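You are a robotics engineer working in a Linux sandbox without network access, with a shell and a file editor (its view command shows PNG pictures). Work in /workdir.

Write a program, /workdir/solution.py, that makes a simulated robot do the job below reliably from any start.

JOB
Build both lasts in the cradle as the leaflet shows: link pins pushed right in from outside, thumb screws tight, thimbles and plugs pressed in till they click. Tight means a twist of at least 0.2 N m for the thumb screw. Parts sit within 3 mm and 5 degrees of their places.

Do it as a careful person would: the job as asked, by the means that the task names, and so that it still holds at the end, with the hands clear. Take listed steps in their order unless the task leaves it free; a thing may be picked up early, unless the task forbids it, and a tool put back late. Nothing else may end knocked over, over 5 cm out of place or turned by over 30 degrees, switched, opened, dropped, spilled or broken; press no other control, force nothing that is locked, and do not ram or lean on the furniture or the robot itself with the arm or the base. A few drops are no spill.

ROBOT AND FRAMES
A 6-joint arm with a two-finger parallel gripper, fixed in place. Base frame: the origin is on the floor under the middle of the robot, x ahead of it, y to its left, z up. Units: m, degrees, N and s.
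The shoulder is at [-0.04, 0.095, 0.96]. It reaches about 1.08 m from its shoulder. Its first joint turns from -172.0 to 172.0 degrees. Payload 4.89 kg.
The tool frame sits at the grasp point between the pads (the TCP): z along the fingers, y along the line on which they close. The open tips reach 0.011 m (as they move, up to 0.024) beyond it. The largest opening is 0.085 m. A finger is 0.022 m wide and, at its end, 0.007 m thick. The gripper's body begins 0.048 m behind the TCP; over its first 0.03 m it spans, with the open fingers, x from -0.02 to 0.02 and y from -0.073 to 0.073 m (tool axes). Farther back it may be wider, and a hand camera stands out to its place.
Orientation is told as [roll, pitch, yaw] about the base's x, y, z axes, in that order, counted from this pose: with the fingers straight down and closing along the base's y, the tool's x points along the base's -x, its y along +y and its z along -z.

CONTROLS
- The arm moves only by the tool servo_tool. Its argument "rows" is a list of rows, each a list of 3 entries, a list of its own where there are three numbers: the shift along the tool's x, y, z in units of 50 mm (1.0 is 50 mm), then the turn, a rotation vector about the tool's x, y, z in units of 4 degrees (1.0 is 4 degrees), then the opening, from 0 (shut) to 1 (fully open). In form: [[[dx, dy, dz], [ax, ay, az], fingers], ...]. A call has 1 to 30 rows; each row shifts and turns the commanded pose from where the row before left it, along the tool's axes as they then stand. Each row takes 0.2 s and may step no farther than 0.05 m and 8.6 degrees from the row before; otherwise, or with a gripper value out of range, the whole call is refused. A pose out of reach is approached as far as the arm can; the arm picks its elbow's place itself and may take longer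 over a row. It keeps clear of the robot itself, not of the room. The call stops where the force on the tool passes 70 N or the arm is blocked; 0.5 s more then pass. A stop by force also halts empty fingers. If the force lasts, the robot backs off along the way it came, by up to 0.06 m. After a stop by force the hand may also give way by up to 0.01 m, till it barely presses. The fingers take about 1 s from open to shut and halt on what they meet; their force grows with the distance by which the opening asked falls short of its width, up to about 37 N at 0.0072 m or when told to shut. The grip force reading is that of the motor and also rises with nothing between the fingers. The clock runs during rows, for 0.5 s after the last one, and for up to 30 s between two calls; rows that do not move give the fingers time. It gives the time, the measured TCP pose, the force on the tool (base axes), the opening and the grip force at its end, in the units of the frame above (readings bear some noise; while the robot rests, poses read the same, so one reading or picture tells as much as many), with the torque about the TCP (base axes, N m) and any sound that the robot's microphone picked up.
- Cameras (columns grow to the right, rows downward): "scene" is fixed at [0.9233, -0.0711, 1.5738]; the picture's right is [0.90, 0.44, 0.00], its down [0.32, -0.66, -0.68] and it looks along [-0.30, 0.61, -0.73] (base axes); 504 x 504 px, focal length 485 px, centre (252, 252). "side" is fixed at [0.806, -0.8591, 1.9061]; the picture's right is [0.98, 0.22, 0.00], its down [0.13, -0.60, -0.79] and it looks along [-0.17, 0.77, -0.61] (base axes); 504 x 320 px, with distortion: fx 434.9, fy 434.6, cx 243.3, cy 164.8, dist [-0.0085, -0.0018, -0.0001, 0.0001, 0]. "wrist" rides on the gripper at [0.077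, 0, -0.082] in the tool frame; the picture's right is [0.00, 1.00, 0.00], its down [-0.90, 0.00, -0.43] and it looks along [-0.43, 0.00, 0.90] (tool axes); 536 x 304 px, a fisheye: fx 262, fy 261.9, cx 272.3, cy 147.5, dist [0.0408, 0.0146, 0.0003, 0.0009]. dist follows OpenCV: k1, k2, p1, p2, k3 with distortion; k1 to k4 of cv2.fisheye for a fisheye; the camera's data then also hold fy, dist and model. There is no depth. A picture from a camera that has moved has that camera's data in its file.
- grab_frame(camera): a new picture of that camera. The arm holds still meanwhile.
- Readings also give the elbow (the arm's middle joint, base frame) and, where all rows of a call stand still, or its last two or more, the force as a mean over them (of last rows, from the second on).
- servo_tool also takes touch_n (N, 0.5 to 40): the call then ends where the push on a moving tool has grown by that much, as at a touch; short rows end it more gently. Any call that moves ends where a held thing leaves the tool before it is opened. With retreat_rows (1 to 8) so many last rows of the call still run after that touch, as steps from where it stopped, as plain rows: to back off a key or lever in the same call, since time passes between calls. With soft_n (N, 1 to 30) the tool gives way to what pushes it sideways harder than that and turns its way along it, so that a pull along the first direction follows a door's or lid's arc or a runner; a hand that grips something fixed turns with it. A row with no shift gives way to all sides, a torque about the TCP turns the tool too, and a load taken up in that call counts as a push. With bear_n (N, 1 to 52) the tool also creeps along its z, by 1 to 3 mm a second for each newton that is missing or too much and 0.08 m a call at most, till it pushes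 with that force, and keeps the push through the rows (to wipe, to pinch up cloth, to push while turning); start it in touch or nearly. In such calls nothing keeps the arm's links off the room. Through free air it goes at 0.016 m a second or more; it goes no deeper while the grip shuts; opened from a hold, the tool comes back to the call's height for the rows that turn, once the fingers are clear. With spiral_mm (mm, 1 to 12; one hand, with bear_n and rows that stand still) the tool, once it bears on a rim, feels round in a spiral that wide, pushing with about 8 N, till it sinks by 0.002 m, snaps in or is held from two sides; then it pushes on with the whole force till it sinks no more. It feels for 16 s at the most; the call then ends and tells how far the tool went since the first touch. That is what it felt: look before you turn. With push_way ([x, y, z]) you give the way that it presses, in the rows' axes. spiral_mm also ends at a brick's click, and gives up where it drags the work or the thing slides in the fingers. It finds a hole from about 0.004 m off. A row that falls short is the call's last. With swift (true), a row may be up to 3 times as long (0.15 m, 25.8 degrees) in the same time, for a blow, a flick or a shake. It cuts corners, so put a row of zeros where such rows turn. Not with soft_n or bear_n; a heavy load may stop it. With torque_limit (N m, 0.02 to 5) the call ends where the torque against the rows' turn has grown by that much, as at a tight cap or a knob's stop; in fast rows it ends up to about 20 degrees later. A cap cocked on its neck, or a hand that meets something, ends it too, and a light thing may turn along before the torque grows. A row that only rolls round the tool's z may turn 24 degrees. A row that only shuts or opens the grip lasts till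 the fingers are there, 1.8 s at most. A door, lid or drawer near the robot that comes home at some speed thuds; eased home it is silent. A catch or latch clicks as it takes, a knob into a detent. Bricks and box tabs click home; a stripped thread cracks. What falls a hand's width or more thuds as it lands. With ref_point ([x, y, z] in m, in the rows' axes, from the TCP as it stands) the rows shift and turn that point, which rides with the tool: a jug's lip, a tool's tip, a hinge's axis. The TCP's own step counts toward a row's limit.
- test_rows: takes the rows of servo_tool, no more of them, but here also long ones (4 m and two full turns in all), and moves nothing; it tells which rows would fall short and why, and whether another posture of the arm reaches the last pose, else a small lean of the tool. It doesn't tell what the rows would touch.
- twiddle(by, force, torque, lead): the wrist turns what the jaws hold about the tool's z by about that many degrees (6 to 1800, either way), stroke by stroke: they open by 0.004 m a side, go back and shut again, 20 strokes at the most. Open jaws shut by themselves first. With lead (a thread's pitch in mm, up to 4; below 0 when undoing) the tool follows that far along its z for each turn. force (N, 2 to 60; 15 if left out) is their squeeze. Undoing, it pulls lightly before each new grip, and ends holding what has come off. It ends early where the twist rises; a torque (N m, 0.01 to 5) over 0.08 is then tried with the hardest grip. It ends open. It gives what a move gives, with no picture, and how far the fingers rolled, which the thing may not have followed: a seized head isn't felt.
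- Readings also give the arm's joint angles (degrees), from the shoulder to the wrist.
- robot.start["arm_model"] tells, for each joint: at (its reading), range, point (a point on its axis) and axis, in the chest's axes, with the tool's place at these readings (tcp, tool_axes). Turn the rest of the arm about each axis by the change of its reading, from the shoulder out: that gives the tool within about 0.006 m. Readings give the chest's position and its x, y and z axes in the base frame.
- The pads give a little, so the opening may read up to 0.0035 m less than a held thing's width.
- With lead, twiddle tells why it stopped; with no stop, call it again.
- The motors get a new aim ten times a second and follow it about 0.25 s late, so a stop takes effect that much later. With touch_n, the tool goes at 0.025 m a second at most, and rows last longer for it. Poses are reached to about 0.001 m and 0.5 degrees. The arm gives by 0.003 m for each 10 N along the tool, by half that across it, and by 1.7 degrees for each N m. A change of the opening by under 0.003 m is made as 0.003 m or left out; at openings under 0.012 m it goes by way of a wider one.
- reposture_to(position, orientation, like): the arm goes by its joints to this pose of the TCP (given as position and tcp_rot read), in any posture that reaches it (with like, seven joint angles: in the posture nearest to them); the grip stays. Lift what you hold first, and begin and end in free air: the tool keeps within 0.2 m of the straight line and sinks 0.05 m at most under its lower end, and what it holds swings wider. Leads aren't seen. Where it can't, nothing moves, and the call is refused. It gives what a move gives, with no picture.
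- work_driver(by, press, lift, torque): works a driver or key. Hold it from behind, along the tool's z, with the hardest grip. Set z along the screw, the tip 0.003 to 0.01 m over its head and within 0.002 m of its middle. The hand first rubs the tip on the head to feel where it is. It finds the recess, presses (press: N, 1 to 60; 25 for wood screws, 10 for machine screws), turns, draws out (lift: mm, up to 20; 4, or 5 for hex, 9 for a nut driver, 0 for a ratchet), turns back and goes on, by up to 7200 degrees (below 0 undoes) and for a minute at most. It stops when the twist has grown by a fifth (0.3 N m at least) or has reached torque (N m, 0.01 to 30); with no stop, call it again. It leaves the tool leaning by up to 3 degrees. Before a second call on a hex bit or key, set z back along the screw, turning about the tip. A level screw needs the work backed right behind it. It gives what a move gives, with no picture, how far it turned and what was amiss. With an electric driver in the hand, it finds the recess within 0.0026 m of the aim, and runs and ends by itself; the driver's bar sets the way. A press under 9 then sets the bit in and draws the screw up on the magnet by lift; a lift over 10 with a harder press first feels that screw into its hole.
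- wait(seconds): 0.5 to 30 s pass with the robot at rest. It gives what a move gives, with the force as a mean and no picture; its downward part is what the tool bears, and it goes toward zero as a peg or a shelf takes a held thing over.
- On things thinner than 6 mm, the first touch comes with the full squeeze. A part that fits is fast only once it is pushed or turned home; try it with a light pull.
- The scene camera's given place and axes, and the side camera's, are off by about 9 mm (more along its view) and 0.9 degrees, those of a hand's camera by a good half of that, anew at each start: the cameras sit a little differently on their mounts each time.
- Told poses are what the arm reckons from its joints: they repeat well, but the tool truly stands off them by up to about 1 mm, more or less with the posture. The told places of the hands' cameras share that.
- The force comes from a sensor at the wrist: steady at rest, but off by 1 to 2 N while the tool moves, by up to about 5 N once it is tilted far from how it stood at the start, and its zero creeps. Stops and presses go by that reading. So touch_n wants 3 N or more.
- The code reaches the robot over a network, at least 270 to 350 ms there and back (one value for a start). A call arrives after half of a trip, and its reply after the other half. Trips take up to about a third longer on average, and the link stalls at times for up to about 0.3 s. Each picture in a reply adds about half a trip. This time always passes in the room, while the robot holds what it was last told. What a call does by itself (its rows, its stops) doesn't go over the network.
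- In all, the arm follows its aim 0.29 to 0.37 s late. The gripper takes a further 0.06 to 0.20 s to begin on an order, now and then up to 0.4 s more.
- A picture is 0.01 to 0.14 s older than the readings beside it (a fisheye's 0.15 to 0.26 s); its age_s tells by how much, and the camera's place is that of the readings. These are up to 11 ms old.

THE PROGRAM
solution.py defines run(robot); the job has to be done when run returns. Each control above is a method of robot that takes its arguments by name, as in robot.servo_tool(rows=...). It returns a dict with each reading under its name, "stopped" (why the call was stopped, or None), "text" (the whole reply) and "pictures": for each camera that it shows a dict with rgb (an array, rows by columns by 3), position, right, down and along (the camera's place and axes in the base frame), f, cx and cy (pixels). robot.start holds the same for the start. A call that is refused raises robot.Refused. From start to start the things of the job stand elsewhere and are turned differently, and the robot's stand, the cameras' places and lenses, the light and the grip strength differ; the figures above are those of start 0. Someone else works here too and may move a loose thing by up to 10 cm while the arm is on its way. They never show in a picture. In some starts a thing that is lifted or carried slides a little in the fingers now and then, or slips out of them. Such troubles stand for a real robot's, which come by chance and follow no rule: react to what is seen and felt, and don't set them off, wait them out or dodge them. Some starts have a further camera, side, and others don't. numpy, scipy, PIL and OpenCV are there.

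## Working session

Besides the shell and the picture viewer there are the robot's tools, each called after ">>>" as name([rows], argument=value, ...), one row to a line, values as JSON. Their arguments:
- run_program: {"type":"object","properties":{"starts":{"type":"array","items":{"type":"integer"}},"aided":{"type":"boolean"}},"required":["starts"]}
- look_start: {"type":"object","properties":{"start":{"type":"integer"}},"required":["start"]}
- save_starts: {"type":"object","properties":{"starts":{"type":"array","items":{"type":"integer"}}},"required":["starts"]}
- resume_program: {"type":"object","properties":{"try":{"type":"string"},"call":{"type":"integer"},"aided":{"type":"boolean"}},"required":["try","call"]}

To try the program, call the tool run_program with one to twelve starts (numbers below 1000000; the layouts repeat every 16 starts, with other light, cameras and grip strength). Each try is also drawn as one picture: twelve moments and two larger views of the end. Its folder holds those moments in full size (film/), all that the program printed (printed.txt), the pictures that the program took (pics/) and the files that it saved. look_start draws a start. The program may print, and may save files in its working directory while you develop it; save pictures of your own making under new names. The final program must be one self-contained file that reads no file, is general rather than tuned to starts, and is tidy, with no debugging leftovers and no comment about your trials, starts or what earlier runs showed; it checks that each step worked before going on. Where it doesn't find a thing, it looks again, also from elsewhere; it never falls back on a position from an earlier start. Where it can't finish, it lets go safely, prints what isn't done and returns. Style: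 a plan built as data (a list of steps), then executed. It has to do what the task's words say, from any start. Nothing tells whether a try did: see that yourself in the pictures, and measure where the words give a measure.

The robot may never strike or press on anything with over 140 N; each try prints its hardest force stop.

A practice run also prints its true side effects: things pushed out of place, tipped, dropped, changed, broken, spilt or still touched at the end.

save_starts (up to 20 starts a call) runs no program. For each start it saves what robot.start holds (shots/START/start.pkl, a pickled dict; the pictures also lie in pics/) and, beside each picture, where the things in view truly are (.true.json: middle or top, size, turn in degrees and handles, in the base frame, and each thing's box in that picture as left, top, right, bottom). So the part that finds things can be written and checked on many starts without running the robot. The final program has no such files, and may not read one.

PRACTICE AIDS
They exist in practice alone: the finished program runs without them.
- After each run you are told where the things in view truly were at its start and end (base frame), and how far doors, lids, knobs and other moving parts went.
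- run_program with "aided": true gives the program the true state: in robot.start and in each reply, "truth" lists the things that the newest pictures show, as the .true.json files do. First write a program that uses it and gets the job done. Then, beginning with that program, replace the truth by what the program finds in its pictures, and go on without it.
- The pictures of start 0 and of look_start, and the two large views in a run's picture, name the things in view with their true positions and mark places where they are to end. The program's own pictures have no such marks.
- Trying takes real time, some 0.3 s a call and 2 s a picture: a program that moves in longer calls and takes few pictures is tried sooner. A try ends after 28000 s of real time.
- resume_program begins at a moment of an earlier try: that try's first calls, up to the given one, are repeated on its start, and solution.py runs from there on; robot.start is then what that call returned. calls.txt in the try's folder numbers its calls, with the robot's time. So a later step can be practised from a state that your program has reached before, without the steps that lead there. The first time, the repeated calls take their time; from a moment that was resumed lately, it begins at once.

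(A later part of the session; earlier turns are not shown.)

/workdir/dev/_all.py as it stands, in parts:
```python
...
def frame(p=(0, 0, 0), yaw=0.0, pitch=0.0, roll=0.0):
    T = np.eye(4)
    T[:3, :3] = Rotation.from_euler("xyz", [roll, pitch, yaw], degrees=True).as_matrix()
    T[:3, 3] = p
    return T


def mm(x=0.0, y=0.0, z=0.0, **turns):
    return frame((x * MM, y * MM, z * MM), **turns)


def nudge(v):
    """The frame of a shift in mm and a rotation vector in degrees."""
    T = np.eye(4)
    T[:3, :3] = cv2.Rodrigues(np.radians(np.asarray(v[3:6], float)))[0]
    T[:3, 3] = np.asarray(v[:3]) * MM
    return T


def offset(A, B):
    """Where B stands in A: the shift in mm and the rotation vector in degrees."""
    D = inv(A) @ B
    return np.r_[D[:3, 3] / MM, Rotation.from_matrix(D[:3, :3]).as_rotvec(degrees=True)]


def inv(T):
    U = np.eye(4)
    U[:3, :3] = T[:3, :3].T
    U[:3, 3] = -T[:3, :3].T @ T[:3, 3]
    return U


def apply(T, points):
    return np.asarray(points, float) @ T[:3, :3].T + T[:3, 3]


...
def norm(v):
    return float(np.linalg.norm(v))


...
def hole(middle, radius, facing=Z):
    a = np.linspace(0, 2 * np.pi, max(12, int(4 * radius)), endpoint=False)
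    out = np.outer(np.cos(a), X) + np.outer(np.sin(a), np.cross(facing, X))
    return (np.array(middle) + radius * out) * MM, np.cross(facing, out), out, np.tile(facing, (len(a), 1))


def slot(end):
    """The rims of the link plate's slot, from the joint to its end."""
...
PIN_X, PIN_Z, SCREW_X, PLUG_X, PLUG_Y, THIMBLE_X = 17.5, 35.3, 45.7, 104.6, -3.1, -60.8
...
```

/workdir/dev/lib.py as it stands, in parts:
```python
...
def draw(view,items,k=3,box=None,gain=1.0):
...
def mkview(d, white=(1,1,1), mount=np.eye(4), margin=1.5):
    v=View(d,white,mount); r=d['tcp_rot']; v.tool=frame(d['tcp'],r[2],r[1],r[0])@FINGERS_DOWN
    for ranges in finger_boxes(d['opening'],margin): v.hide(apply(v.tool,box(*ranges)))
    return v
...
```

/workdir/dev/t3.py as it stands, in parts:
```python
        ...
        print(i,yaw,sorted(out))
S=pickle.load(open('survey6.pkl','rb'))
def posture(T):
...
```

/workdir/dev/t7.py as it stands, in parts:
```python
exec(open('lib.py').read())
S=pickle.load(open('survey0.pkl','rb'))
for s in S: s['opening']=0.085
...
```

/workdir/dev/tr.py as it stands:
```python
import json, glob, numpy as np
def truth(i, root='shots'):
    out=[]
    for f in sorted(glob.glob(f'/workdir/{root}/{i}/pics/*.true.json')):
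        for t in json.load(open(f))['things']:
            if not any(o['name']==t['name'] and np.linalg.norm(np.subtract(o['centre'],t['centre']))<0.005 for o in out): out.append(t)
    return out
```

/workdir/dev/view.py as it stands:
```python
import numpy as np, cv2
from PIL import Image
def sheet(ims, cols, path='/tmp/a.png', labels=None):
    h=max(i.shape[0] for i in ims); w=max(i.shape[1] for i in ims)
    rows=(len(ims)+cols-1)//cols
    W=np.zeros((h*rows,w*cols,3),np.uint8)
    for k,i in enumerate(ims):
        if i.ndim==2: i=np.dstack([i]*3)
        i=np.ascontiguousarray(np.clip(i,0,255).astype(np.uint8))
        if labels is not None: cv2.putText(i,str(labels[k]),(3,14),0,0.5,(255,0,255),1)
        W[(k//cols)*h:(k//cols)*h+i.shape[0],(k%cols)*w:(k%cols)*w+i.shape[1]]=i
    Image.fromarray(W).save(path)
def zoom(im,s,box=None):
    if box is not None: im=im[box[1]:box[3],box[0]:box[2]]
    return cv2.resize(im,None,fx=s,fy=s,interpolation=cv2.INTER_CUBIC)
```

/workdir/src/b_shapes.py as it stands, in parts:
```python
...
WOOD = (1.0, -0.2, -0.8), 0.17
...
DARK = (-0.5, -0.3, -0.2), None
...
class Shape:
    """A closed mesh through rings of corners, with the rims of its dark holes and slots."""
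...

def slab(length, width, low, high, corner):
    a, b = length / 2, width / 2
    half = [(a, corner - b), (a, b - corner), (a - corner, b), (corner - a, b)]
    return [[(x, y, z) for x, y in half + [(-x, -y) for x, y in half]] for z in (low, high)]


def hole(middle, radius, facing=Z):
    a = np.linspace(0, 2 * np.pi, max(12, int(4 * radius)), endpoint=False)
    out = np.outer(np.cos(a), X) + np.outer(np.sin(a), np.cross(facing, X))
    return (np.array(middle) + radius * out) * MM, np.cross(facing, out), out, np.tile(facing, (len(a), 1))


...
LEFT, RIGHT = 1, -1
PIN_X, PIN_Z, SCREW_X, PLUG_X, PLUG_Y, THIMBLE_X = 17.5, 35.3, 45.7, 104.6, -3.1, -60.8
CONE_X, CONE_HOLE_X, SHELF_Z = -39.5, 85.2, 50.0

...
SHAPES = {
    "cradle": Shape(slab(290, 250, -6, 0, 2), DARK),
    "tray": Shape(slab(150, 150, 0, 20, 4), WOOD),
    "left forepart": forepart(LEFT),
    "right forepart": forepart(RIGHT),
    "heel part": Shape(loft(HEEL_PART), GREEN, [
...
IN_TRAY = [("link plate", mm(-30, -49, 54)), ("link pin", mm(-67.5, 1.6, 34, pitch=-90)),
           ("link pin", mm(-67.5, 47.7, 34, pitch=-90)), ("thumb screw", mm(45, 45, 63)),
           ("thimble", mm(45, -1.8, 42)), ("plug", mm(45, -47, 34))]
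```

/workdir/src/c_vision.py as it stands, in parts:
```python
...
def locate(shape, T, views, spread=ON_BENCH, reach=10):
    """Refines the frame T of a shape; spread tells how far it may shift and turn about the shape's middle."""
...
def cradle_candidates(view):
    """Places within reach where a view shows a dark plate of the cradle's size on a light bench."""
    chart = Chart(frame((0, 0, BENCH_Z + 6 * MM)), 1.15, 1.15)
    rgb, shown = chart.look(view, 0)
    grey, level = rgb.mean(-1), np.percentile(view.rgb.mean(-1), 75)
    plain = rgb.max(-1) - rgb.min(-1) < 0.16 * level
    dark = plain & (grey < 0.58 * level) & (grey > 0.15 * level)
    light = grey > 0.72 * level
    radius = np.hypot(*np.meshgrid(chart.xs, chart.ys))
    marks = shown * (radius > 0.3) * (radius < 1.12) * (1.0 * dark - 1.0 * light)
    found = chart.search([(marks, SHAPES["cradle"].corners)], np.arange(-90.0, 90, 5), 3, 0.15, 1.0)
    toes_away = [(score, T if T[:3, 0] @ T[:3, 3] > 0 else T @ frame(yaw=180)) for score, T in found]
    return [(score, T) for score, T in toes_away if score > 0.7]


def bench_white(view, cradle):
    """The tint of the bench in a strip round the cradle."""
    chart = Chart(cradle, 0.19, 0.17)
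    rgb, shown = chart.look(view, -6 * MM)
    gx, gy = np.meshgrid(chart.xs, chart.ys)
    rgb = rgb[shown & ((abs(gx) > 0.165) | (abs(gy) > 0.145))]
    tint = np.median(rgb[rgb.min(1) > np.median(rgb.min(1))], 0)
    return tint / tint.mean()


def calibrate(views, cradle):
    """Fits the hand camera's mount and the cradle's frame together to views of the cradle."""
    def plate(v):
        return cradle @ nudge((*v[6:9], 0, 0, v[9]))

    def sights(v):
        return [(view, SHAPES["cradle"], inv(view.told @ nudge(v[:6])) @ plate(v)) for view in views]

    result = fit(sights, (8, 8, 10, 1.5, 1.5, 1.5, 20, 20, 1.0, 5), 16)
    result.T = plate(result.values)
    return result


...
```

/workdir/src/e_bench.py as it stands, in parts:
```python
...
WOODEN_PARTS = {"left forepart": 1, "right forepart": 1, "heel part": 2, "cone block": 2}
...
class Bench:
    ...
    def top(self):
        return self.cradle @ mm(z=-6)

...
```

>>> run_program(starts=[1,4], aided=true)

```text
start 1: the program ran to its end; ended at 165 s after 84 calls; force stops 0; side effects: none; picture: runs/009_start1/film.png
truly, at the start (base frame, m): left forepart middle [0.365, 0.751, 0.768], turned 54.0 degrees; heel part middle [0.228, 0.633, 0.787], turned 48.0 degrees; cone block middle [0.265, 0.864, 0.763], turned 69.0 degrees; link plate middle [0.14, 0.673, 0.772], turned 43.0 degrees; link pin middle [0.068, 0.738, 0.774], turned -47.0 degrees; link pin middle [0.1, 0.705, 0.774], turned -47.0 degrees; right forepart middle [0.65, 0.45, 0.768], turned 53.0 degrees; heel part middle [0.534, 0.324, 0.787], turned 30.0 degrees; cone block middle [0.79, 0.401, 0.763], turned 55.0 degrees; link plate middle [0.718, 0.164, 0.772], turned 56.0 degrees; link pin middle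 [0.634, 0.212, 0.774], turned -34.0 degrees; link pin middle [0.672, 0.186, 0.774], turned -34.0 degrees; thumb screw middle [0.13, 0.793, 0.774], turned -47.0 degrees; steel thimble middle [0.162, 0.759, 0.764], turned -47.0 degrees; size plug middle [0.193, 0.726, 0.763], turned -47.0 degrees; thumb screw middle [0.682, 0.278, 0.774], turned -34.0 degrees
truly, at the end (base frame, m): left forepart middle [0.458, 0.647, 0.776], turned 45.0 degrees; heel part middle [0.37, 0.561, 0.795], turned 45.0 degrees; cone block middle [0.265, 0.864, 0.763], turned 69.0 degrees; link plate middle [0.14, 0.673, 0.772], turned 43.0 degrees; link pin middle [0.068, 0.738, 0.774], turned -47.0 degrees; link pin middle [0.1, 0.705, 0.774], turned -47.0 degrees; right forepart middle [0.54, 0.564, 0.776], turned 45.0 degrees; heel part middle [0.454, 0.476, 0.795], turned 45.0 degrees; cone block middle [0.79, 0.401, 0.763], turned 55.0 degrees; link plate middle [0.718, 0.164, 0.772], turned 56.0 degrees; link pin middle [0.634, 0.212, 0.774], turned -34.0 degrees; link pin middle [0.672, 0.186, 0.774], turned -34.0 degrees; thumb screw middle [0.13, 0.793, 0.774], turned -47.0 degrees; steel thimble middle [0.162, 0.759, 0.764], turned -47.0 degrees; size plug middle [0.193, 0.726, 0.763], turned -47.0 degrees; thumb screw middle [0.682, 0.278, 0.774], turned -34.0 degrees

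start 4: the program ran to its end; ended at 170 s after 84 calls; force stops 0; side effects: none; picture: runs/009_start4/film.png
truly, at the start (base frame, m): left forepart middle [0.399, 0.784, 0.768], turned 43.0 degrees; heel part middle [0.293, 0.684, 0.787], turned 54.0 degrees; cone block middle [0.3, 0.888, 0.763], turned 49.0 degrees; link plate middle [0.189, 0.723, 0.772], turned 40.0 degrees; link pin middle [0.122, 0.792, 0.774], turned -50.0 degrees; link pin middle [0.152, 0.757, 0.774], turned -50.0 degrees; right forepart middle [0.677, 0.496, 0.768], turned 36.0 degrees; heel part middle [0.387, 0.435, 0.787], turned -52.0 degrees; cone block middle [0.822, 0.443, 0.763], turned 72.0 degrees; link plate middle [0.675, 0.203, 0.772], turned 25.0 degrees; link pin middle [0.628, 0.288, 0.774], turned -65.0 degrees; link pin middle [0.647, 0.247, 0.774], turned -65.0 degrees; thumb screw middle [0.187, 0.843, 0.774], turned -50.0 degrees; steel thimble middle [0.217, 0.807, 0.764], turned -50.0 degrees; size plug middle [0.246, 0.772, 0.763], turned -50.0 degrees; thumb screw middle [0.704, 0.32, 0.774], turned -65.0 degrees
truly, at the end (base frame, m): left forepart middle [0.493, 0.681, 0.776], turned 46.0 degrees; heel part middle [0.404, 0.596, 0.795], turned 47.0 degrees; cone block middle [0.3, 0.888, 0.763], turned 49.0 degrees; link plate middle [0.189, 0.723, 0.772], turned 40.0 degrees; link pin middle [0.122, 0.792, 0.774], turned -50.0 degrees; link pin middle [0.152, 0.757, 0.774], turned -50.0 degrees; right forepart middle [0.576, 0.6, 0.776], turned 46.0 degrees; heel part middle [0.49, 0.511, 0.795], turned 47.0 degrees; cone block middle [0.822, 0.443, 0.763], turned 72.0 degrees; link plate middle [0.675, 0.203, 0.772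], turned 25.0 degrees; link pin middle [0.628, 0.288, 0.774], turned -65.0 degrees; link pin middle [0.647, 0.247, 0.774], turned -65.0 degrees; thumb screw middle [0.187, 0.843, 0.774], turned -50.0 degrees; steel thimble middle [0.217, 0.807, 0.764], turned -50.0 degrees; size plug middle [0.246, 0.772, 0.763], turned -50.0 degrees; thumb screw middle [0.704, 0.32, 0.774], turned -65.0 degrees
```

```bash
cd /workdir; grep -v "picture" runs/009_start1/log.txt | sed 's/mean force.*\]//; s/ M=\[[^]]*\]//' | cut -c1-210 | sed -n '13,200p' | grep -v "^thumb\|^link\|^plug\|^thimble" | head -75
```

```text
   [23] 50s servo 11  p=[637.4, 344.2, 1019.3] r=[-0.2, 10.0, 19.8] F=[0.0, -0.2, -0.2] o=85.2 g=0.1 
cradle [0. 0. 0. 0. 0. 0.]
cone block [  57.68 -357.92   -6.      0.      0.      9.25]
left forepart [-17.98 187.88  -6.     0.     0.     8.7 ]
right forepart [ -27.94 -227.32   -6.      0.      0.      7.66]
heel part [ -79.37 -235.63   -6.      0.      0.    -15.32]
heel part [-76.59 213.39  -6.     0.     0.     2.96]
cone block [ 16.41 327.5   -6.     0.     0.    23.61]
tray [ -87.81 -413.49   -6.      0.      0.     11.04]
tray [-126.59  349.82   -6.      0.      0.     -1.65]
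== SNAP 24 survey
   [25] 61s servo 18  p=[357.3, 743.7, 858.7] r=[0.0, 0.0, 53.4] F=[-0.6, 0.1, 0.2] o=85.2 g=0.1 
hover fit [ 0.29 -0.15  0.    0.    0.   -0.12] 0.8892857142857142 0.33085687276833786
  est [363.65 749.84 769.64] 53.51316150267025 {'name': 'left forepart', 'centre': [0.365, 0.751, 0.768], 'size': [0.15, 0.082, 0.057], 'yaw': 54.0, 'tilt': 0, 'foot_top_z': [0.74, 0.797]} clear True
   [27] 63s servo 4  p=[358.2, 743.6, 808.0] r=[0.0, 0.0, 53.4] F=[-0.5, -0.1, 0.1] o=85.2 g=0.0 
   [28] 66s servo 4 {'touch_n': 6} p=[358.1, 743.5, 758.3] r=[0.0, 0.0, 53.4] F=[-0.6, -0.2, -0.1] o=85.2 g=0.2 
   [29] 69s servo 1  p=[358.2, 743.5, 758.7] r=[-0.1, 0.0, 53.5] F=[-0.7, -0.9, 0.5] o=82.0 g=32.7 
   [30] 70s servo 3  p=[358.1, 743.6, 798.1] r=[-0.1, 0.0, 53.4] F=[-0.5, -0.1, -3.7] o=82.0 g=32.6 
in hand [ 0.6   0.06 -1.31 -0.1   0.19  0.19] 0.9321266968325792 0.48441297692659147 [0.08 0.14 0.18 0.35 0.22 0.19]
   [32] 75s servo 14  p=[448.5, 638.5, 795.7] r=[0.2, -0.2, 44.7] F=[-0.7, 0.5, -3.3] o=82.0 g=32.7 
in hand [ 0.26 -0.12  0.34 -0.05  0.05  0.03] 0.9155555555555556 0.4894839205619861 [0.08 0.14 0.17 0.34 0.21 0.19]
   [34] 77s servo 3  p=[448.7, 638.8, 789.6] r=[0.2, -0.2, 44.7] F=[0.0, -0.1, -2.9] o=82.0 g=32.1 
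   [35] 79s servo 3 {'touch_n': 7} p=[449.3, 639.0, 766.8] r=[0.1, -0.3, 44.8] F=[-0.4, 0.4, -2.6] o=82.0 g=32.9  / stopped in row 3: the force on the tool changed by as much as was asked; the commanded pose no
placed at [-26.85  59.25   1.1    0.05  -0.06   0.1 ]
   [36] 80s servo 2  p=[449.3, 639.0, 766.9] r=[0.2, -0.2, 44.8] F=[-0.5, 0.2, -2.7] o=82.0 g=32.1 
   [37] 82s servo 1  p=[449.3, 639.0, 766.8] r=[0.2, -0.2, 44.7] F=[-0.2, 0.2, 0.0] o=85.2 g=0.0 
   [38] 84s servo 5  p=[449.3, 639.0, 866.8] r=[0.2, -0.2, 44.7] F=[-0.7, -0.1, -1.0] o=85.2 g=0.2 
after [ 0.58 -0.83  0.    0.    0.   -0.36] 0.9423076923076923 0.5402039784971246
      TRUTH left forepart [48.8 58.5 28.8] yaw 0.1 tilt 0 {'foot_top_z': [0.748, 0.805]}
== SNAP 39 left forepart
   [40] 88s servo 13  p=[644.4, 442.1, 857.9] r=[0.1, 0.1, 52.4] F=[-0.5, -0.1, 0.1] o=85.2 g=0.1 
hover fit [0.27 0.15 0.   0.   0.   0.05] 0.9464285714285714 0.24399221369888888
  est [649.   449.48 769.64] 52.636323246793765 {'name': 'right forepart', 'centre': [0.65, 0.45, 0.768], 'size': [0.15, 0.082, 0.057], 'yaw': 53.0, 'tilt': 0, 'foot_top_z': [0.74, 0.797]} clear True
   [42] 90s servo 4  p=[644.3, 442.0, 807.7] r=[0.1, 0.1, 52.4] F=[-0.5, -0.3, 0.2] o=85.2 g=0.1 
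   [43] 94s servo 4 {'touch_n': 6} p=[644.1, 441.8, 758.3] r=[0.1, 0.1, 52.4] F=[-0.2, -0.2, 0.1] o=85.2 g=0.0 
   [44] 96s servo 1  p=[644.0, 442.0, 758.8] r=[0.1, 0.0, 52.4] F=[-2.3, 1.0, 5.0] o=82.0 g=32.4 
   [45] 97s servo 3  p=[644.3, 442.0, 797.8] r=[0.1, 0.1, 52.4] F=[-0.2, 0.2, -3.8] o=82.0 g=32.3 
in hand [-0.04 -1.15 -0.64  0.19 -0.02 -0.42] 0.9030837004405287 0.4566027064233735 [0.08 0.14 0.17 0.34 0.22 0.19]
   [47] 102s servo 14  p=[532.2, 555.6, 795.0] r=[0.1, 0.3, 45.2] F=[-0.5, -0.1, -3.2] o=82.0 g=32.3 
in hand [-0.07 -0.43 -0.2  -0.07  0.08 -0.09] 0.9295154185022027 0.4570924814201407 [0.08 0.14 0.17 0.34 0.22 0.19]
   [49] 104s servo 3  p=[531.3, 555.8, 789.4] r=[0.1, 0.3, 45.2] F=[-0.3, -0.3, -3.4] o=82.0 g=32.6 
   [50] 106s servo 3 {'touch_n': 7} p=[531.4, 556.3, 766.8] r=[0.1, 0.2, 45.2] F=[-0.4, 0.2, -2.2] o=82.0 g=32.2 stopped in row 2: the force on the tool changed by as much as was asked; the commanded pose now l
placed at [-27.52 -59.41   1.46   0.12   0.26  -0.01]
   [51] 107s servo 2  p=[531.5, 556.3, 766.8] r=[0.1, 0.3, 45.2] F=[-0.7, -0.4, -2.7] o=82.0 g=32.2 
   [52] 109s servo 1  p=[531.5, 556.3, 766.8] r=[0.1, 0.3, 45.2] F=[-0.7, -0.1, 0.0] o=85.2 g=0.1 
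   [53] 111s servo 5  p=[531.7, 556.3, 866.4] r=[0.1, 0.3, 45.2] F=[-0.4, 0.1, -0.9] o=85.2 g=0.1 
after [0.64 0.92 0.   0.   0.   0.4 ] 0.8795620437956204 0.6296511125831507
      TRUTH left forepart [48.8 58.5 28.8] yaw 0.1 tilt 0 {'foot_top_z': [0.748, 0.805]}
      TRUTH right forepart [ 48.2 -58.1  28.8] yaw 0.1 tilt 0 {'foot_top_z': [0.748, 0.805]}
== SNAP 54 right forepart
   [55] 115s servo 14  p=[222.5, 626.7, 893.3] r=[0.0, 0.0, 47.7] F=[-0.2, -0.8, -0.4] o=72.4 g=0.0 
hover fit [-0.22 -0.13  0.    0.    0.   -0.19] 0.9656862745098039 0.2609858483445382
  est [227.49 632.13 788.69] 47.705446637662135 {'name': 'heel part', 'centre': [0.228, 0.633, 0.787], 'size': [0.095, 0.057, 0.095], 'yaw': 48.0, 'tilt': 0, 'foot_top_z': [0.74, 0.835]} clear True
   [57] 117s servo 4  p=[222.3, 626.4, 843.1] r=[0.0, 0.0, 47.7] F=[-0.8, 0.0, -0.1] o=72.4 g=0.1 
   [58] 121s servo 4 {'touch_n': 6} p=[222.1, 625.8, 792.4] r=[0.0, 0.0, 47.7] F=[-0.5, -0.2, 0.2] o=72.4 g=0.1 
   [59] 123s servo 1  p=[222.1, 625.9, 792.7] r=[0.0, 0.0, 47.7] F=[-0.3, -0.3, 0.2] o=53.2 g=32.6 
   [60] 124s servo 3  p=[222.2, 626.0, 832.2] r=[0.0, 0.1, 47.7] F=[-0.4, -0.3, -3.1] o=53.2 g=32.2 
in hand [-1.07 -0.56 -1.25 -0.04 -3.01  0.27] 0.875 0.44892876710432505 [0.93 0.08 0.34 0.14 1.75 0.27]
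   [62] 128s servo 13  p=[364.4, 555.8, 860.1] r=[-0.1, 3.1, 44.8] F=[-0.2, 0.4, -2.5] o=53.2 g=31.9 
in hand [-0.28 -0.16  1.12  0.05  0.49 -0.01] 0.8465608465608465 0.41893337203414516 [0.95 0.08 0.32 0.14 1.75 0.27]
   [64] 130s servo 3  p=[364.4, 555.7, 823.3] r=[0.2, 2.7, 44.8] F=[-0.3, -0.1, -2.3] o=53.2 g=32.2 
   [65] 133s servo 3 {'touch_n': 7} p=[364.3, 555.9, 801.2] r=[0.1, 2.6, 44.8] F=[-1.0, -0.2, -2.1] o=53.2 g=32.7 stopped in row 2: the force on the tool changed by as much as was asked; the commanded pose now 
placed at [-27.17  59.9    1.98   0.11   0.07   0.13]
   [66] 134s servo 2  p=[364.4, 556.0, 801.3] r=[0.1, 2.6, 44.8] F=[-0.7, 0.2, -2.4] o=53.2 g=32.0 
   [67] 136s servo 1  p=[364.4, 556.0, 801.4] r=[0.1, 2.6, 44.8] F=[-0.8, 0.0, -0.4] o=72.4 g=0.0 
   [68] 138s servo 5  p=[364.0, 556.1, 901.0] r=[0.1, 2.6, 44.8] F=[-0.4, -0.1, -0.9] o=72.4 g=0.2 
after [ 1.92 -0.15  0.    0.    0.   -0.11] 0.7810945273631841 0.655306424631207
      TRUTH left forepart [50.2 58.5 28.8] yaw 0.1 tilt 0 {'foot_top_z': [0.748, 0.805]}
      TRUTH heel part [-72.8  59.8  47.8] yaw 0.1 tilt 0 {'foot_top_z': [0.748, 0.843]}
      TRUTH right forepart [ 48.2 -58.1  28.8] yaw 0.1 tilt 0 {'foot_top_z': [0.748, 0.805]}
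== SNAP 69 heel part
   [70] 142s servo 13  p=[525.8, 320.2, 891.9] r=[-0.1, 0.1, 29.9] F=[-0.5, 0.2, -0.2] o=72.4 g=0.0 
hover fit [ 0.12 -0.26  0.    0.    0.    0.05] 0.9615384615384616 0.22694383641508742
  est [533.65 323.98 788.69] 29.668678277004876 {'name': 'heel part', 'centre': [0.534, 0.324, 0.787], 'size': [0.095, 0.057, 0.095], 'yaw': 30.0, 'tilt': 0, 'foot_top_z': [0.74, 0.835]} clear True
   [72] 144s servo 4  p=[525.9, 320.2, 842.8] r=[-0.1, 0.1, 29.9] F=[-0.4, 0.1, -0.2] o=72.4 g=0.1 
```

View /workdir/runs/009_start1/film.png

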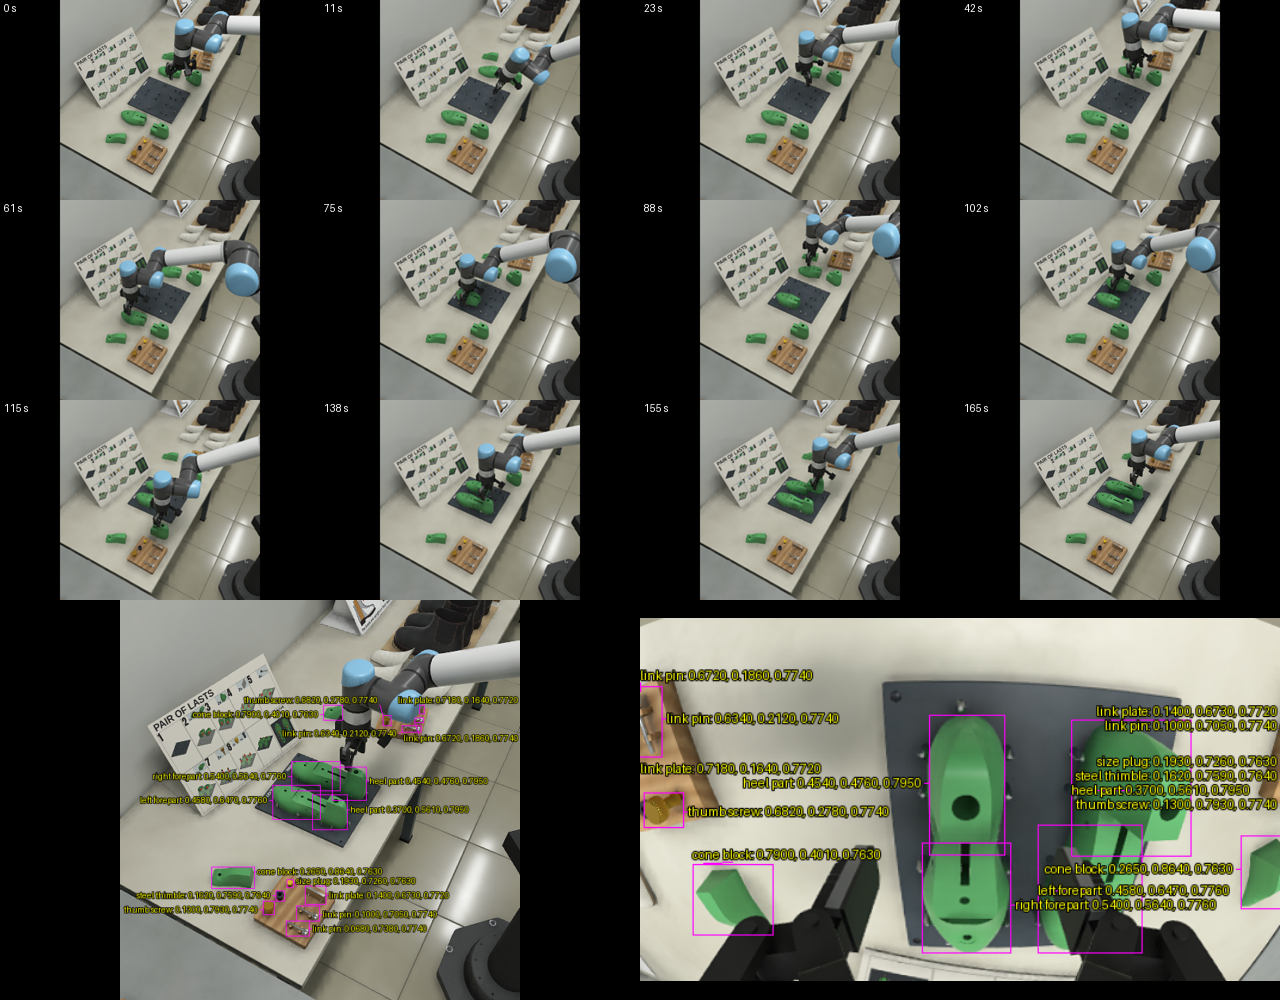

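```bash
cd /workdir; sed -i 's/slab(290, 250, -6, 0, 2)/slab(290, 250, -CRADLE_Z, 0, 2)/; s/^CONE_X, CONE_HOLE_X, SHELF_Z = -39.5, 85.2, 50.0/CONE_X, CONE_HOLE_X, SHELF_Z, CRADLE_Z = -39.5, 85.2, 50.0, 8.0/' src/b_shapes.py; sed -i 's/BENCH_Z + 6 \* MM/BENCH_Z + CRADLE_Z * MM/; s/chart.look(view, -6 \* MM)/chart.look(view, -CRADLE_Z * MM)/' src/c_vision.py; sed -i 's/mm(z=-6)/mm(z=-CRADLE_Z)/' src/e_bench.py
cd dev; cat > t9.py <<'E'
exec(open('lib.py').read())
from tr import truth
# plate size / thickness against truth
for dims in ((290,250,8),(290,250,6),(289,249,8),(291,251,8)):
  SHAPES['cradle']=Shape(slab(dims[0],dims[1],-dims[2],0,2),DARK)
  res=[];E=[]
  for k in range(8):
    P=pickle.load(open(f'../runs/008_start{k}/pics.pkl','rb')); C=pickle.load(open(f'../runs/008_start{k}/C.pkl','rb')); C[2,3]=0.74+dims[2]/1000
    white=bench_white(mkview(P[0]),C)
    r=calibrate([mkview(d,white,margin=4) for d in P[:7]],C); M=nudge(r.values[:6])
    V=[mkview(P[i],white,M) for i in (0,7,8,9,10)]
    e=[]
    for t in truth(k):
        if t['name'] in WOODEN_PARTS:
            sh=SHAPES[t['name']]; T=frame((*t['centre'][:2],0.74),t['yaw'])@frame(-sh.middle*(1,1,0))
            f=locate(sh,T,V,spread=(5,5,5,0,0,3),reach=5); e.append((f.values[2],)+tuple(apply(inv(r.T),apply(f.T,sh.middle))[:2]*1000)+tuple(apply(inv(r.T),apply(T,sh.middle))[:2]*1000))
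    e=np.array(e); a=e[:,1:3]-e[:,1:3].mean(0); b_=e[:,3:5]-e[:,3:5].mean(0)
    res.append((r.T[2,3]*1000-740-dims[2],r.error,e[:,0].mean(),((a*b_).sum()/(b_*b_).sum()-1)*1000))
  res=np.array(res); print(dims,'dz',res[:,0],'err %.3f'%res[:,1].mean(),'part dz',res[:,2],'scale',res[:,3])
E
python t9.py
```

```text
(290, 250, 8) dz [ 0.13  0.41 -0.71  0.2   0.15  0.13 -0.07 -0.99] err 0.148 part dz [0.62 1.62 0.23 1.57 1.41 1.72 0.93 0.53] scale [ 1.35 -0.91 -0.85 -0.15  0.32 -0.14 -1.28 -1.26]
(290, 250, 6) dz [ 0.97  1.31  0.29  1.12  1.1   1.3   0.91 -0.04] err 0.136 part dz [-0.51  0.53 -0.82  0.46  0.32  0.88 -0.11 -0.55] scale [ 1.17 -0.95 -0.83 -0.17  0.34 -0.05 -1.21 -1.23]
(289, 249, 8) dz [ 0.21  0.47 -0.66  0.27  0.19  0.18 -0.01 -0.92] err 0.150 part dz [-0.03  0.83 -0.5   0.89  0.69  1.02  0.26 -0.17] scale [ 1.06 -0.97 -0.96 -0.33  0.2  -0.28 -1.43 -1.38]
(291, 251, 8) dz [ 0.05  0.35 -0.75  0.13  0.08  0.08 -0.13 -1.07] err 0.157 part dz [1.3  2.41 0.98 2.25 2.13 2.42 1.61 1.23] scale [ 1.57 -0.84 -0.66  0.04  0.43 -0.01 -1.1  -1.16]
```

```bash
cd /workdir/dev; cat > t10.py <<'E'
exec(open('lib.py').read())
from tr import truth
import copy
def only(shape, marks):
    s=copy.copy(shape); s.marks=[np.vstack(c) for c in zip(*marks)]; s.outline=lambda eye: np.zeros((3,0,3)); return s
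def plate(L,W,t,bev):
    a=slab(L,W,-t,-bev,2); b=slab(L-2*bev,W-2*bev,0,0,2)[:1]
    return Shape(a+b if bev else a,DARK)
for dims in ((290,250,8,0),(290,250,6,0),(290,250,8,1),(290,250,8,2)):
  SHAPES['cradle']=plate(*dims)
  for k,fn,C,n in ((6,'survey6.pkl',mm(394.9,569.5,748,yaw=45),8),(0,'survey0.pkl',mm(569.3,606.4,748,yaw=45),18)):
    S=pickle.load(open(fn,'rb'))
    for s in S: s['opening']=0.085
    white=bench_white(mkview(S[2]),C)
    r=calibrate([mkview(d,white,margin=4) for d in S[:n]],C); M=nudge(r.values[:6])
    out=[]
    for tag,name,pos in ((('heel','heel part',(.474,.325)),('RF','right forepart',(.601,.484))) if k==6 else (('heel','heel part',(.393,.495)),('RF','right forepart',(.72,.463)))):
        t=min([t for t in truth(k) if t['name']==name],key=lambda t:norm(np.subtract(t['centre'][:2],pos)))
        V=[mkview(s,white,M) for s in S if s['tag']==tag][-13 if k==6 else -7:]
        sh=SHAPES[name]; T=frame((*t['centre'][:2],r.T[2,3]-0.008),t['yaw'])@frame(-sh.middle*(1,1,0))
        f=locate(sh,T,V,spread=(5,5,5,0,0,3),reach=5); out.append('%s all %.2f'%(tag,f.values[2])); T=f.T@mm(z=-f.values[2])
        for nm,m in ((('thim',[hole((THIMBLE_X,0,95),7.2)]),('slot',[slot(-29.3)]),('pin',[hole((-PIN_X,24.4,PIN_Z),3.4,Y),hole((-PIN_X,-24.4,PIN_Z),3.4,-Y)])) if tag=='heel' else (('screw',[hole((SCREW_X,0,50),4)]),('plug',[hole((PLUG_X,3.1,39),4.1)]),('pin',[hole((PIN_X,25.8,PIN_Z),3.4,Y),hole((PIN_X,-25.8,PIN_Z),3.4,-Y)]))):
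            g=locate(only(sh,m),T,V,spread=(5,5,5,0,0,0),reach=4); out.append('%s %s'%(nm,g.values[:3].round(1)))
    print(dims,k,'z %.2f err %.3f'%(r.T[2,3]*1000,r.error),r.values[:3],' '.join(out))
E
python t10.py
```

```text
(290, 250, 8, 0) 6 z 748.14 err 0.154 [-0.11  0.19  8.52] heel all 0.57 thim [-0.1 -0.   0.6] slot [-0.1 -0.   0.4] pin [-0.1 -0.2 -0.3] RF all 0.70 screw [-0.1  0.   0.5] plug [0.1 0.1 0.5] pin [-0.3  0.2  0.6]
(290, 250, 8, 0) 0 z 745.89 err 0.193 [-1.6  -3.37 -7.88] heel all 1.68 thim [ 0.  -0.   1.7] slot [-0.2  0.   1.6] pin [0.1 0.6 0.8] RF all 1.30 screw [-0.  -0.   1.2] plug [ 0.  -0.1  1.2] pin [-0.2  0.8  0.9]
(290, 250, 6, 0) 6 z 746.68 err 0.133 [-0.01 -0.21  9.89] heel all 1.09 thim [-0.   0.   1.1] slot [-0.1  0.   1.1] pin [-0.2 -0.2  0.7] RF all 1.25 screw [-0.   0.   1.2] plug [-0.   0.1  1.2] pin [-0.1  0.2  1.4]
(290, 250, 6, 0) 0 z 745.87 err 0.192 [-1.6  -3.36 -7.86] heel all 1.69 thim [ 0.  -0.   1.7] slot [-0.2  0.   1.6] pin [0.1 0.6 0.9] RF all 1.31 screw [-0.  -0.   1.2] plug [ 0.  -0.1  1.2] pin [-0.2  0.8  0.9]
(290, 250, 8, 1) 6 z 748.15 err 0.134 [-0.08 -0.36  9.41] heel all -0.16 thim [-0.1  0.  -0.1] slot [-0.   0.  -0.2] pin [-0.1 -0.2 -0.7] RF all 0.00 screw [-0.1  0.  -0.1] plug [ 0.1  0.1 -0.2] pin [-0.2  0.2  0. ]
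(290, 250, 8, 1) 0 z 746.64 err 0.186 [-1.58 -3.38 -7.68] heel all 0.80 thim [ 0.  -0.   0.8] slot [-0.2  0.   0.8] pin [0.  0.2 0.5] RF all 0.40 screw [-0.  -0.1  0.4] plug [-0.  -0.1  0.3] pin [-0.1  0.4  0.4]
(290, 250, 8, 2) 6 z 748.36 err 0.123 [ 0.02 -0.76 10.11] heel all -0.93 thim [-0.1  0.  -0.9] slot [ 0.  -0.  -0.9] pin [-0.2 -0.1 -1.2] RF all -0.77 screw [-0.   0.  -0.9] plug [ 0.   0.  -0.9] pin [ 0.   0.2 -0.6]
(290, 250, 8, 2) 0 z 747.39 err 0.183 [-1.59 -3.4  -7.47] heel all -0.08 thim [ 0.1 -0.  -0. ] slot [-0.2  0.  -0.1] pin [-0.1 -0.2  0.1] RF all -0.50 screw [-0.  -0.1 -0.5] plug [-0.1 -0.1 -0.6] pin [ 0.1  0.1 -0.1]
```

```bash
cd /workdir; python - <<'E'
s=open('/workdir/src/b_shapes.py').read()
old=s[s.index("def slab("):s.index("def hole(")]
new='''def slab(length, width, low, high, corner, bevel=0.1):
    rings = []
    for z, less in ((low, 0), (high - bevel, 0), (high, bevel)):
        a, b = length / 2 - less, width / 2 - less
        half = [(a, corner - b), (a, b - corner), (a - corner, b), (corner - a, b)]
        rings.append([(x, y, z) for x, y in half + [(-x, -y) for x, y in half]])
    return rings


'''
s=s.replace(old,new).replace("slab(290, 250, -CRADLE_Z, 0, 2)","slab(290, 250, -CRADLE_Z, 0, 2, 1.3)").replace("17.5, 35.3, 45.7","17.5, 35.0, 45.7")
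open('/workdir/src/b_shapes.py','w').write(s)
s=open('/workdir/src/c_vision.py').read()
s=s.replace("20, 20, 1.0, 5), 16)","20, 20, 0.6, 5), 16)")
open('/workdir/src/c_vision.py','w').write(s)
E
cd dev; cat > t11.py <<'E'
exec(open('lib.py').read())
S=pickle.load(open('survey0.pkl','rb'))
for s in S: s['opening']=0.085
C=mm(569.3,606.4,748,yaw=45)
white=bench_white(mkview(S[1]),C)
r=calibrate([mkview(d,white,margin=4) for d in S[:18]],C); M=nudge(r.values[:6]); print(r.values,white)
V=[mkview(S[i],white,M) for i in range(29,40)]
T0=mm(783.4,266,r.T[2,3]*1000-8,yaw=54.4)
for L,bev,c in ((150,.1,4),(150,1,3),(150,2,3),(151,2,3),(149,1,3),(150,1.5,2)):
    sh=Shape(slab(L,L,0,20,c,bev),WOOD)
    f=locate(sh,T0,V,spread=(10,10,2,0,0,5),reach=5); print(L,bev,c,f.values,'%.3f %.3f'%(f.support,f.error))
T=f.T@mm(z=-f.values[2])
for k,U in IN_TRAY:
    g=locate(SHAPES[k],T@U,V,spread=(3,3,3,0,0,0),reach=4); print(k,offset(T,g.T)[:3],'%.2f %.2f'%(g.support,g.error),g.doubt[:3])
E
python t11.py
```

```text
[-1.58 -3.35 -7.87 -0.71 -0.16 -0.23  0.07 -0.04 -0.85 -0.02] [1.08 1.02 0.91]
150 0.1 4 [-0.01 -0.05  1.44  0.    0.    0.16] 0.882 0.280
150 1 3 [-0.01 -0.05  2.28  0.    0.    0.16] 0.878 0.300
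150 2 3 [-0.01 -0.06  3.27  0.    0.    0.16] 0.829 0.338
151 2 3 [ 0.03 -0.    2.36  0.    0.    0.12] 0.873 0.380
149 1 3 [-0.17  0.02  3.13  0.    0.    0.17] 0.804 0.504
150 1.5 2 [-0.01 -0.04  2.74  0.    0.    0.16] 0.855 0.336
link plate [-31.05 -48.99  53.64] 0.24 0.79 [0.2  0.1  0.27]
link pin [-67.26   1.4   33.82] 0.47 0.94 [0.21 0.09 0.16]
link pin [-67.06  47.61  33.62] 0.42 0.94 [0.21 0.09 0.21]
thumb screw [44.98 45.01 61.66] 0.40 0.77 [0.12 0.11 0.24]
thimble [45.04 -2.05 41.58] 0.54 0.59 [0.13 0.14 0.28]
plug [ 44.89 -47.09  31.96] 0.72 0.55 [0.13 0.13 0.29]
```

```bash
cd /workdir/dev; python - <<'E'
s=open('t11.py').read()
s=s[:s.index('for L,bev,c')]+'''
for L,h,bev,c in ((150,20,.1,4),(150,21,.1,4),(150,22,.1,4),(150,22,1,4),(150,22,1,2),(150.5,20,.1,4),(151,20,.1,4),(150.5,21,.1,4),(150.5,22,1,4),(150,24,2,4),(150,23,1,4)):
    sh=Shape(slab(L,L,0,h,c,bev),WOOD)
    f=locate(sh,T0,V,spread=(10,10,2,0,0,5),reach=5); print(L,h,bev,c,f.values,'%.3f %.3f'%(f.support,f.error))
sh=Shape(slab(150,150,0,22,4,1),WOOD); f=locate(sh,T0,V,spread=(10,10,0,0,0,5),reach=5)
v=V[6]; w=V[9]
sheet([draw(v,[(sh,f.T)],k=5,box=(160,40,290,130)),draw(w,[(sh,f.T)],k=5,box=(280,40,410,130))],2)
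'''
open('t12.py','w').write(s)
E
python t12.py
```

```text
[-1.58 -3.35 -7.87 -0.71 -0.16 -0.23  0.07 -0.04 -0.85 -0.02] [1.08 1.02 0.91]
150 20 0.1 4 [-0.01 -0.05  1.44  0.    0.    0.16] 0.882 0.280
150 21 0.1 4 [ 0.01 -0.05  0.56  0.    0.    0.17] 0.881 0.280
150 22 0.1 4 [ 0.01 -0.06 -0.41  0.    0.    0.17] 0.878 0.322
150 22 1 4 [ 0.01 -0.06  0.44  0.    0.    0.17] 0.882 0.284
150 22 1 2 [ 0.03 -0.05  0.4   0.    0.    0.17] 0.879 0.292
150.5 20 0.1 4 [ 0.04 -0.05  1.1   0.    0.    0.16] 0.885 0.283
151 20 0.1 4 [ 0.06 -0.03  0.71  0.    0.    0.13] 0.873 0.406
150.5 21 0.1 4 [ 0.04 -0.06  0.15  0.    0.    0.16] 0.884 0.325
150.5 22 1 4 [ 0.03 -0.06  0.02  0.    0.    0.15] 0.882 0.328
150 24 2 4 [ 0.   -0.06 -0.57  0.    0.    0.16] 0.867 0.333
150 23 1 4 [ 0.01 -0.06 -0.54  0.    0.    0.17] 0.871 0.327
```

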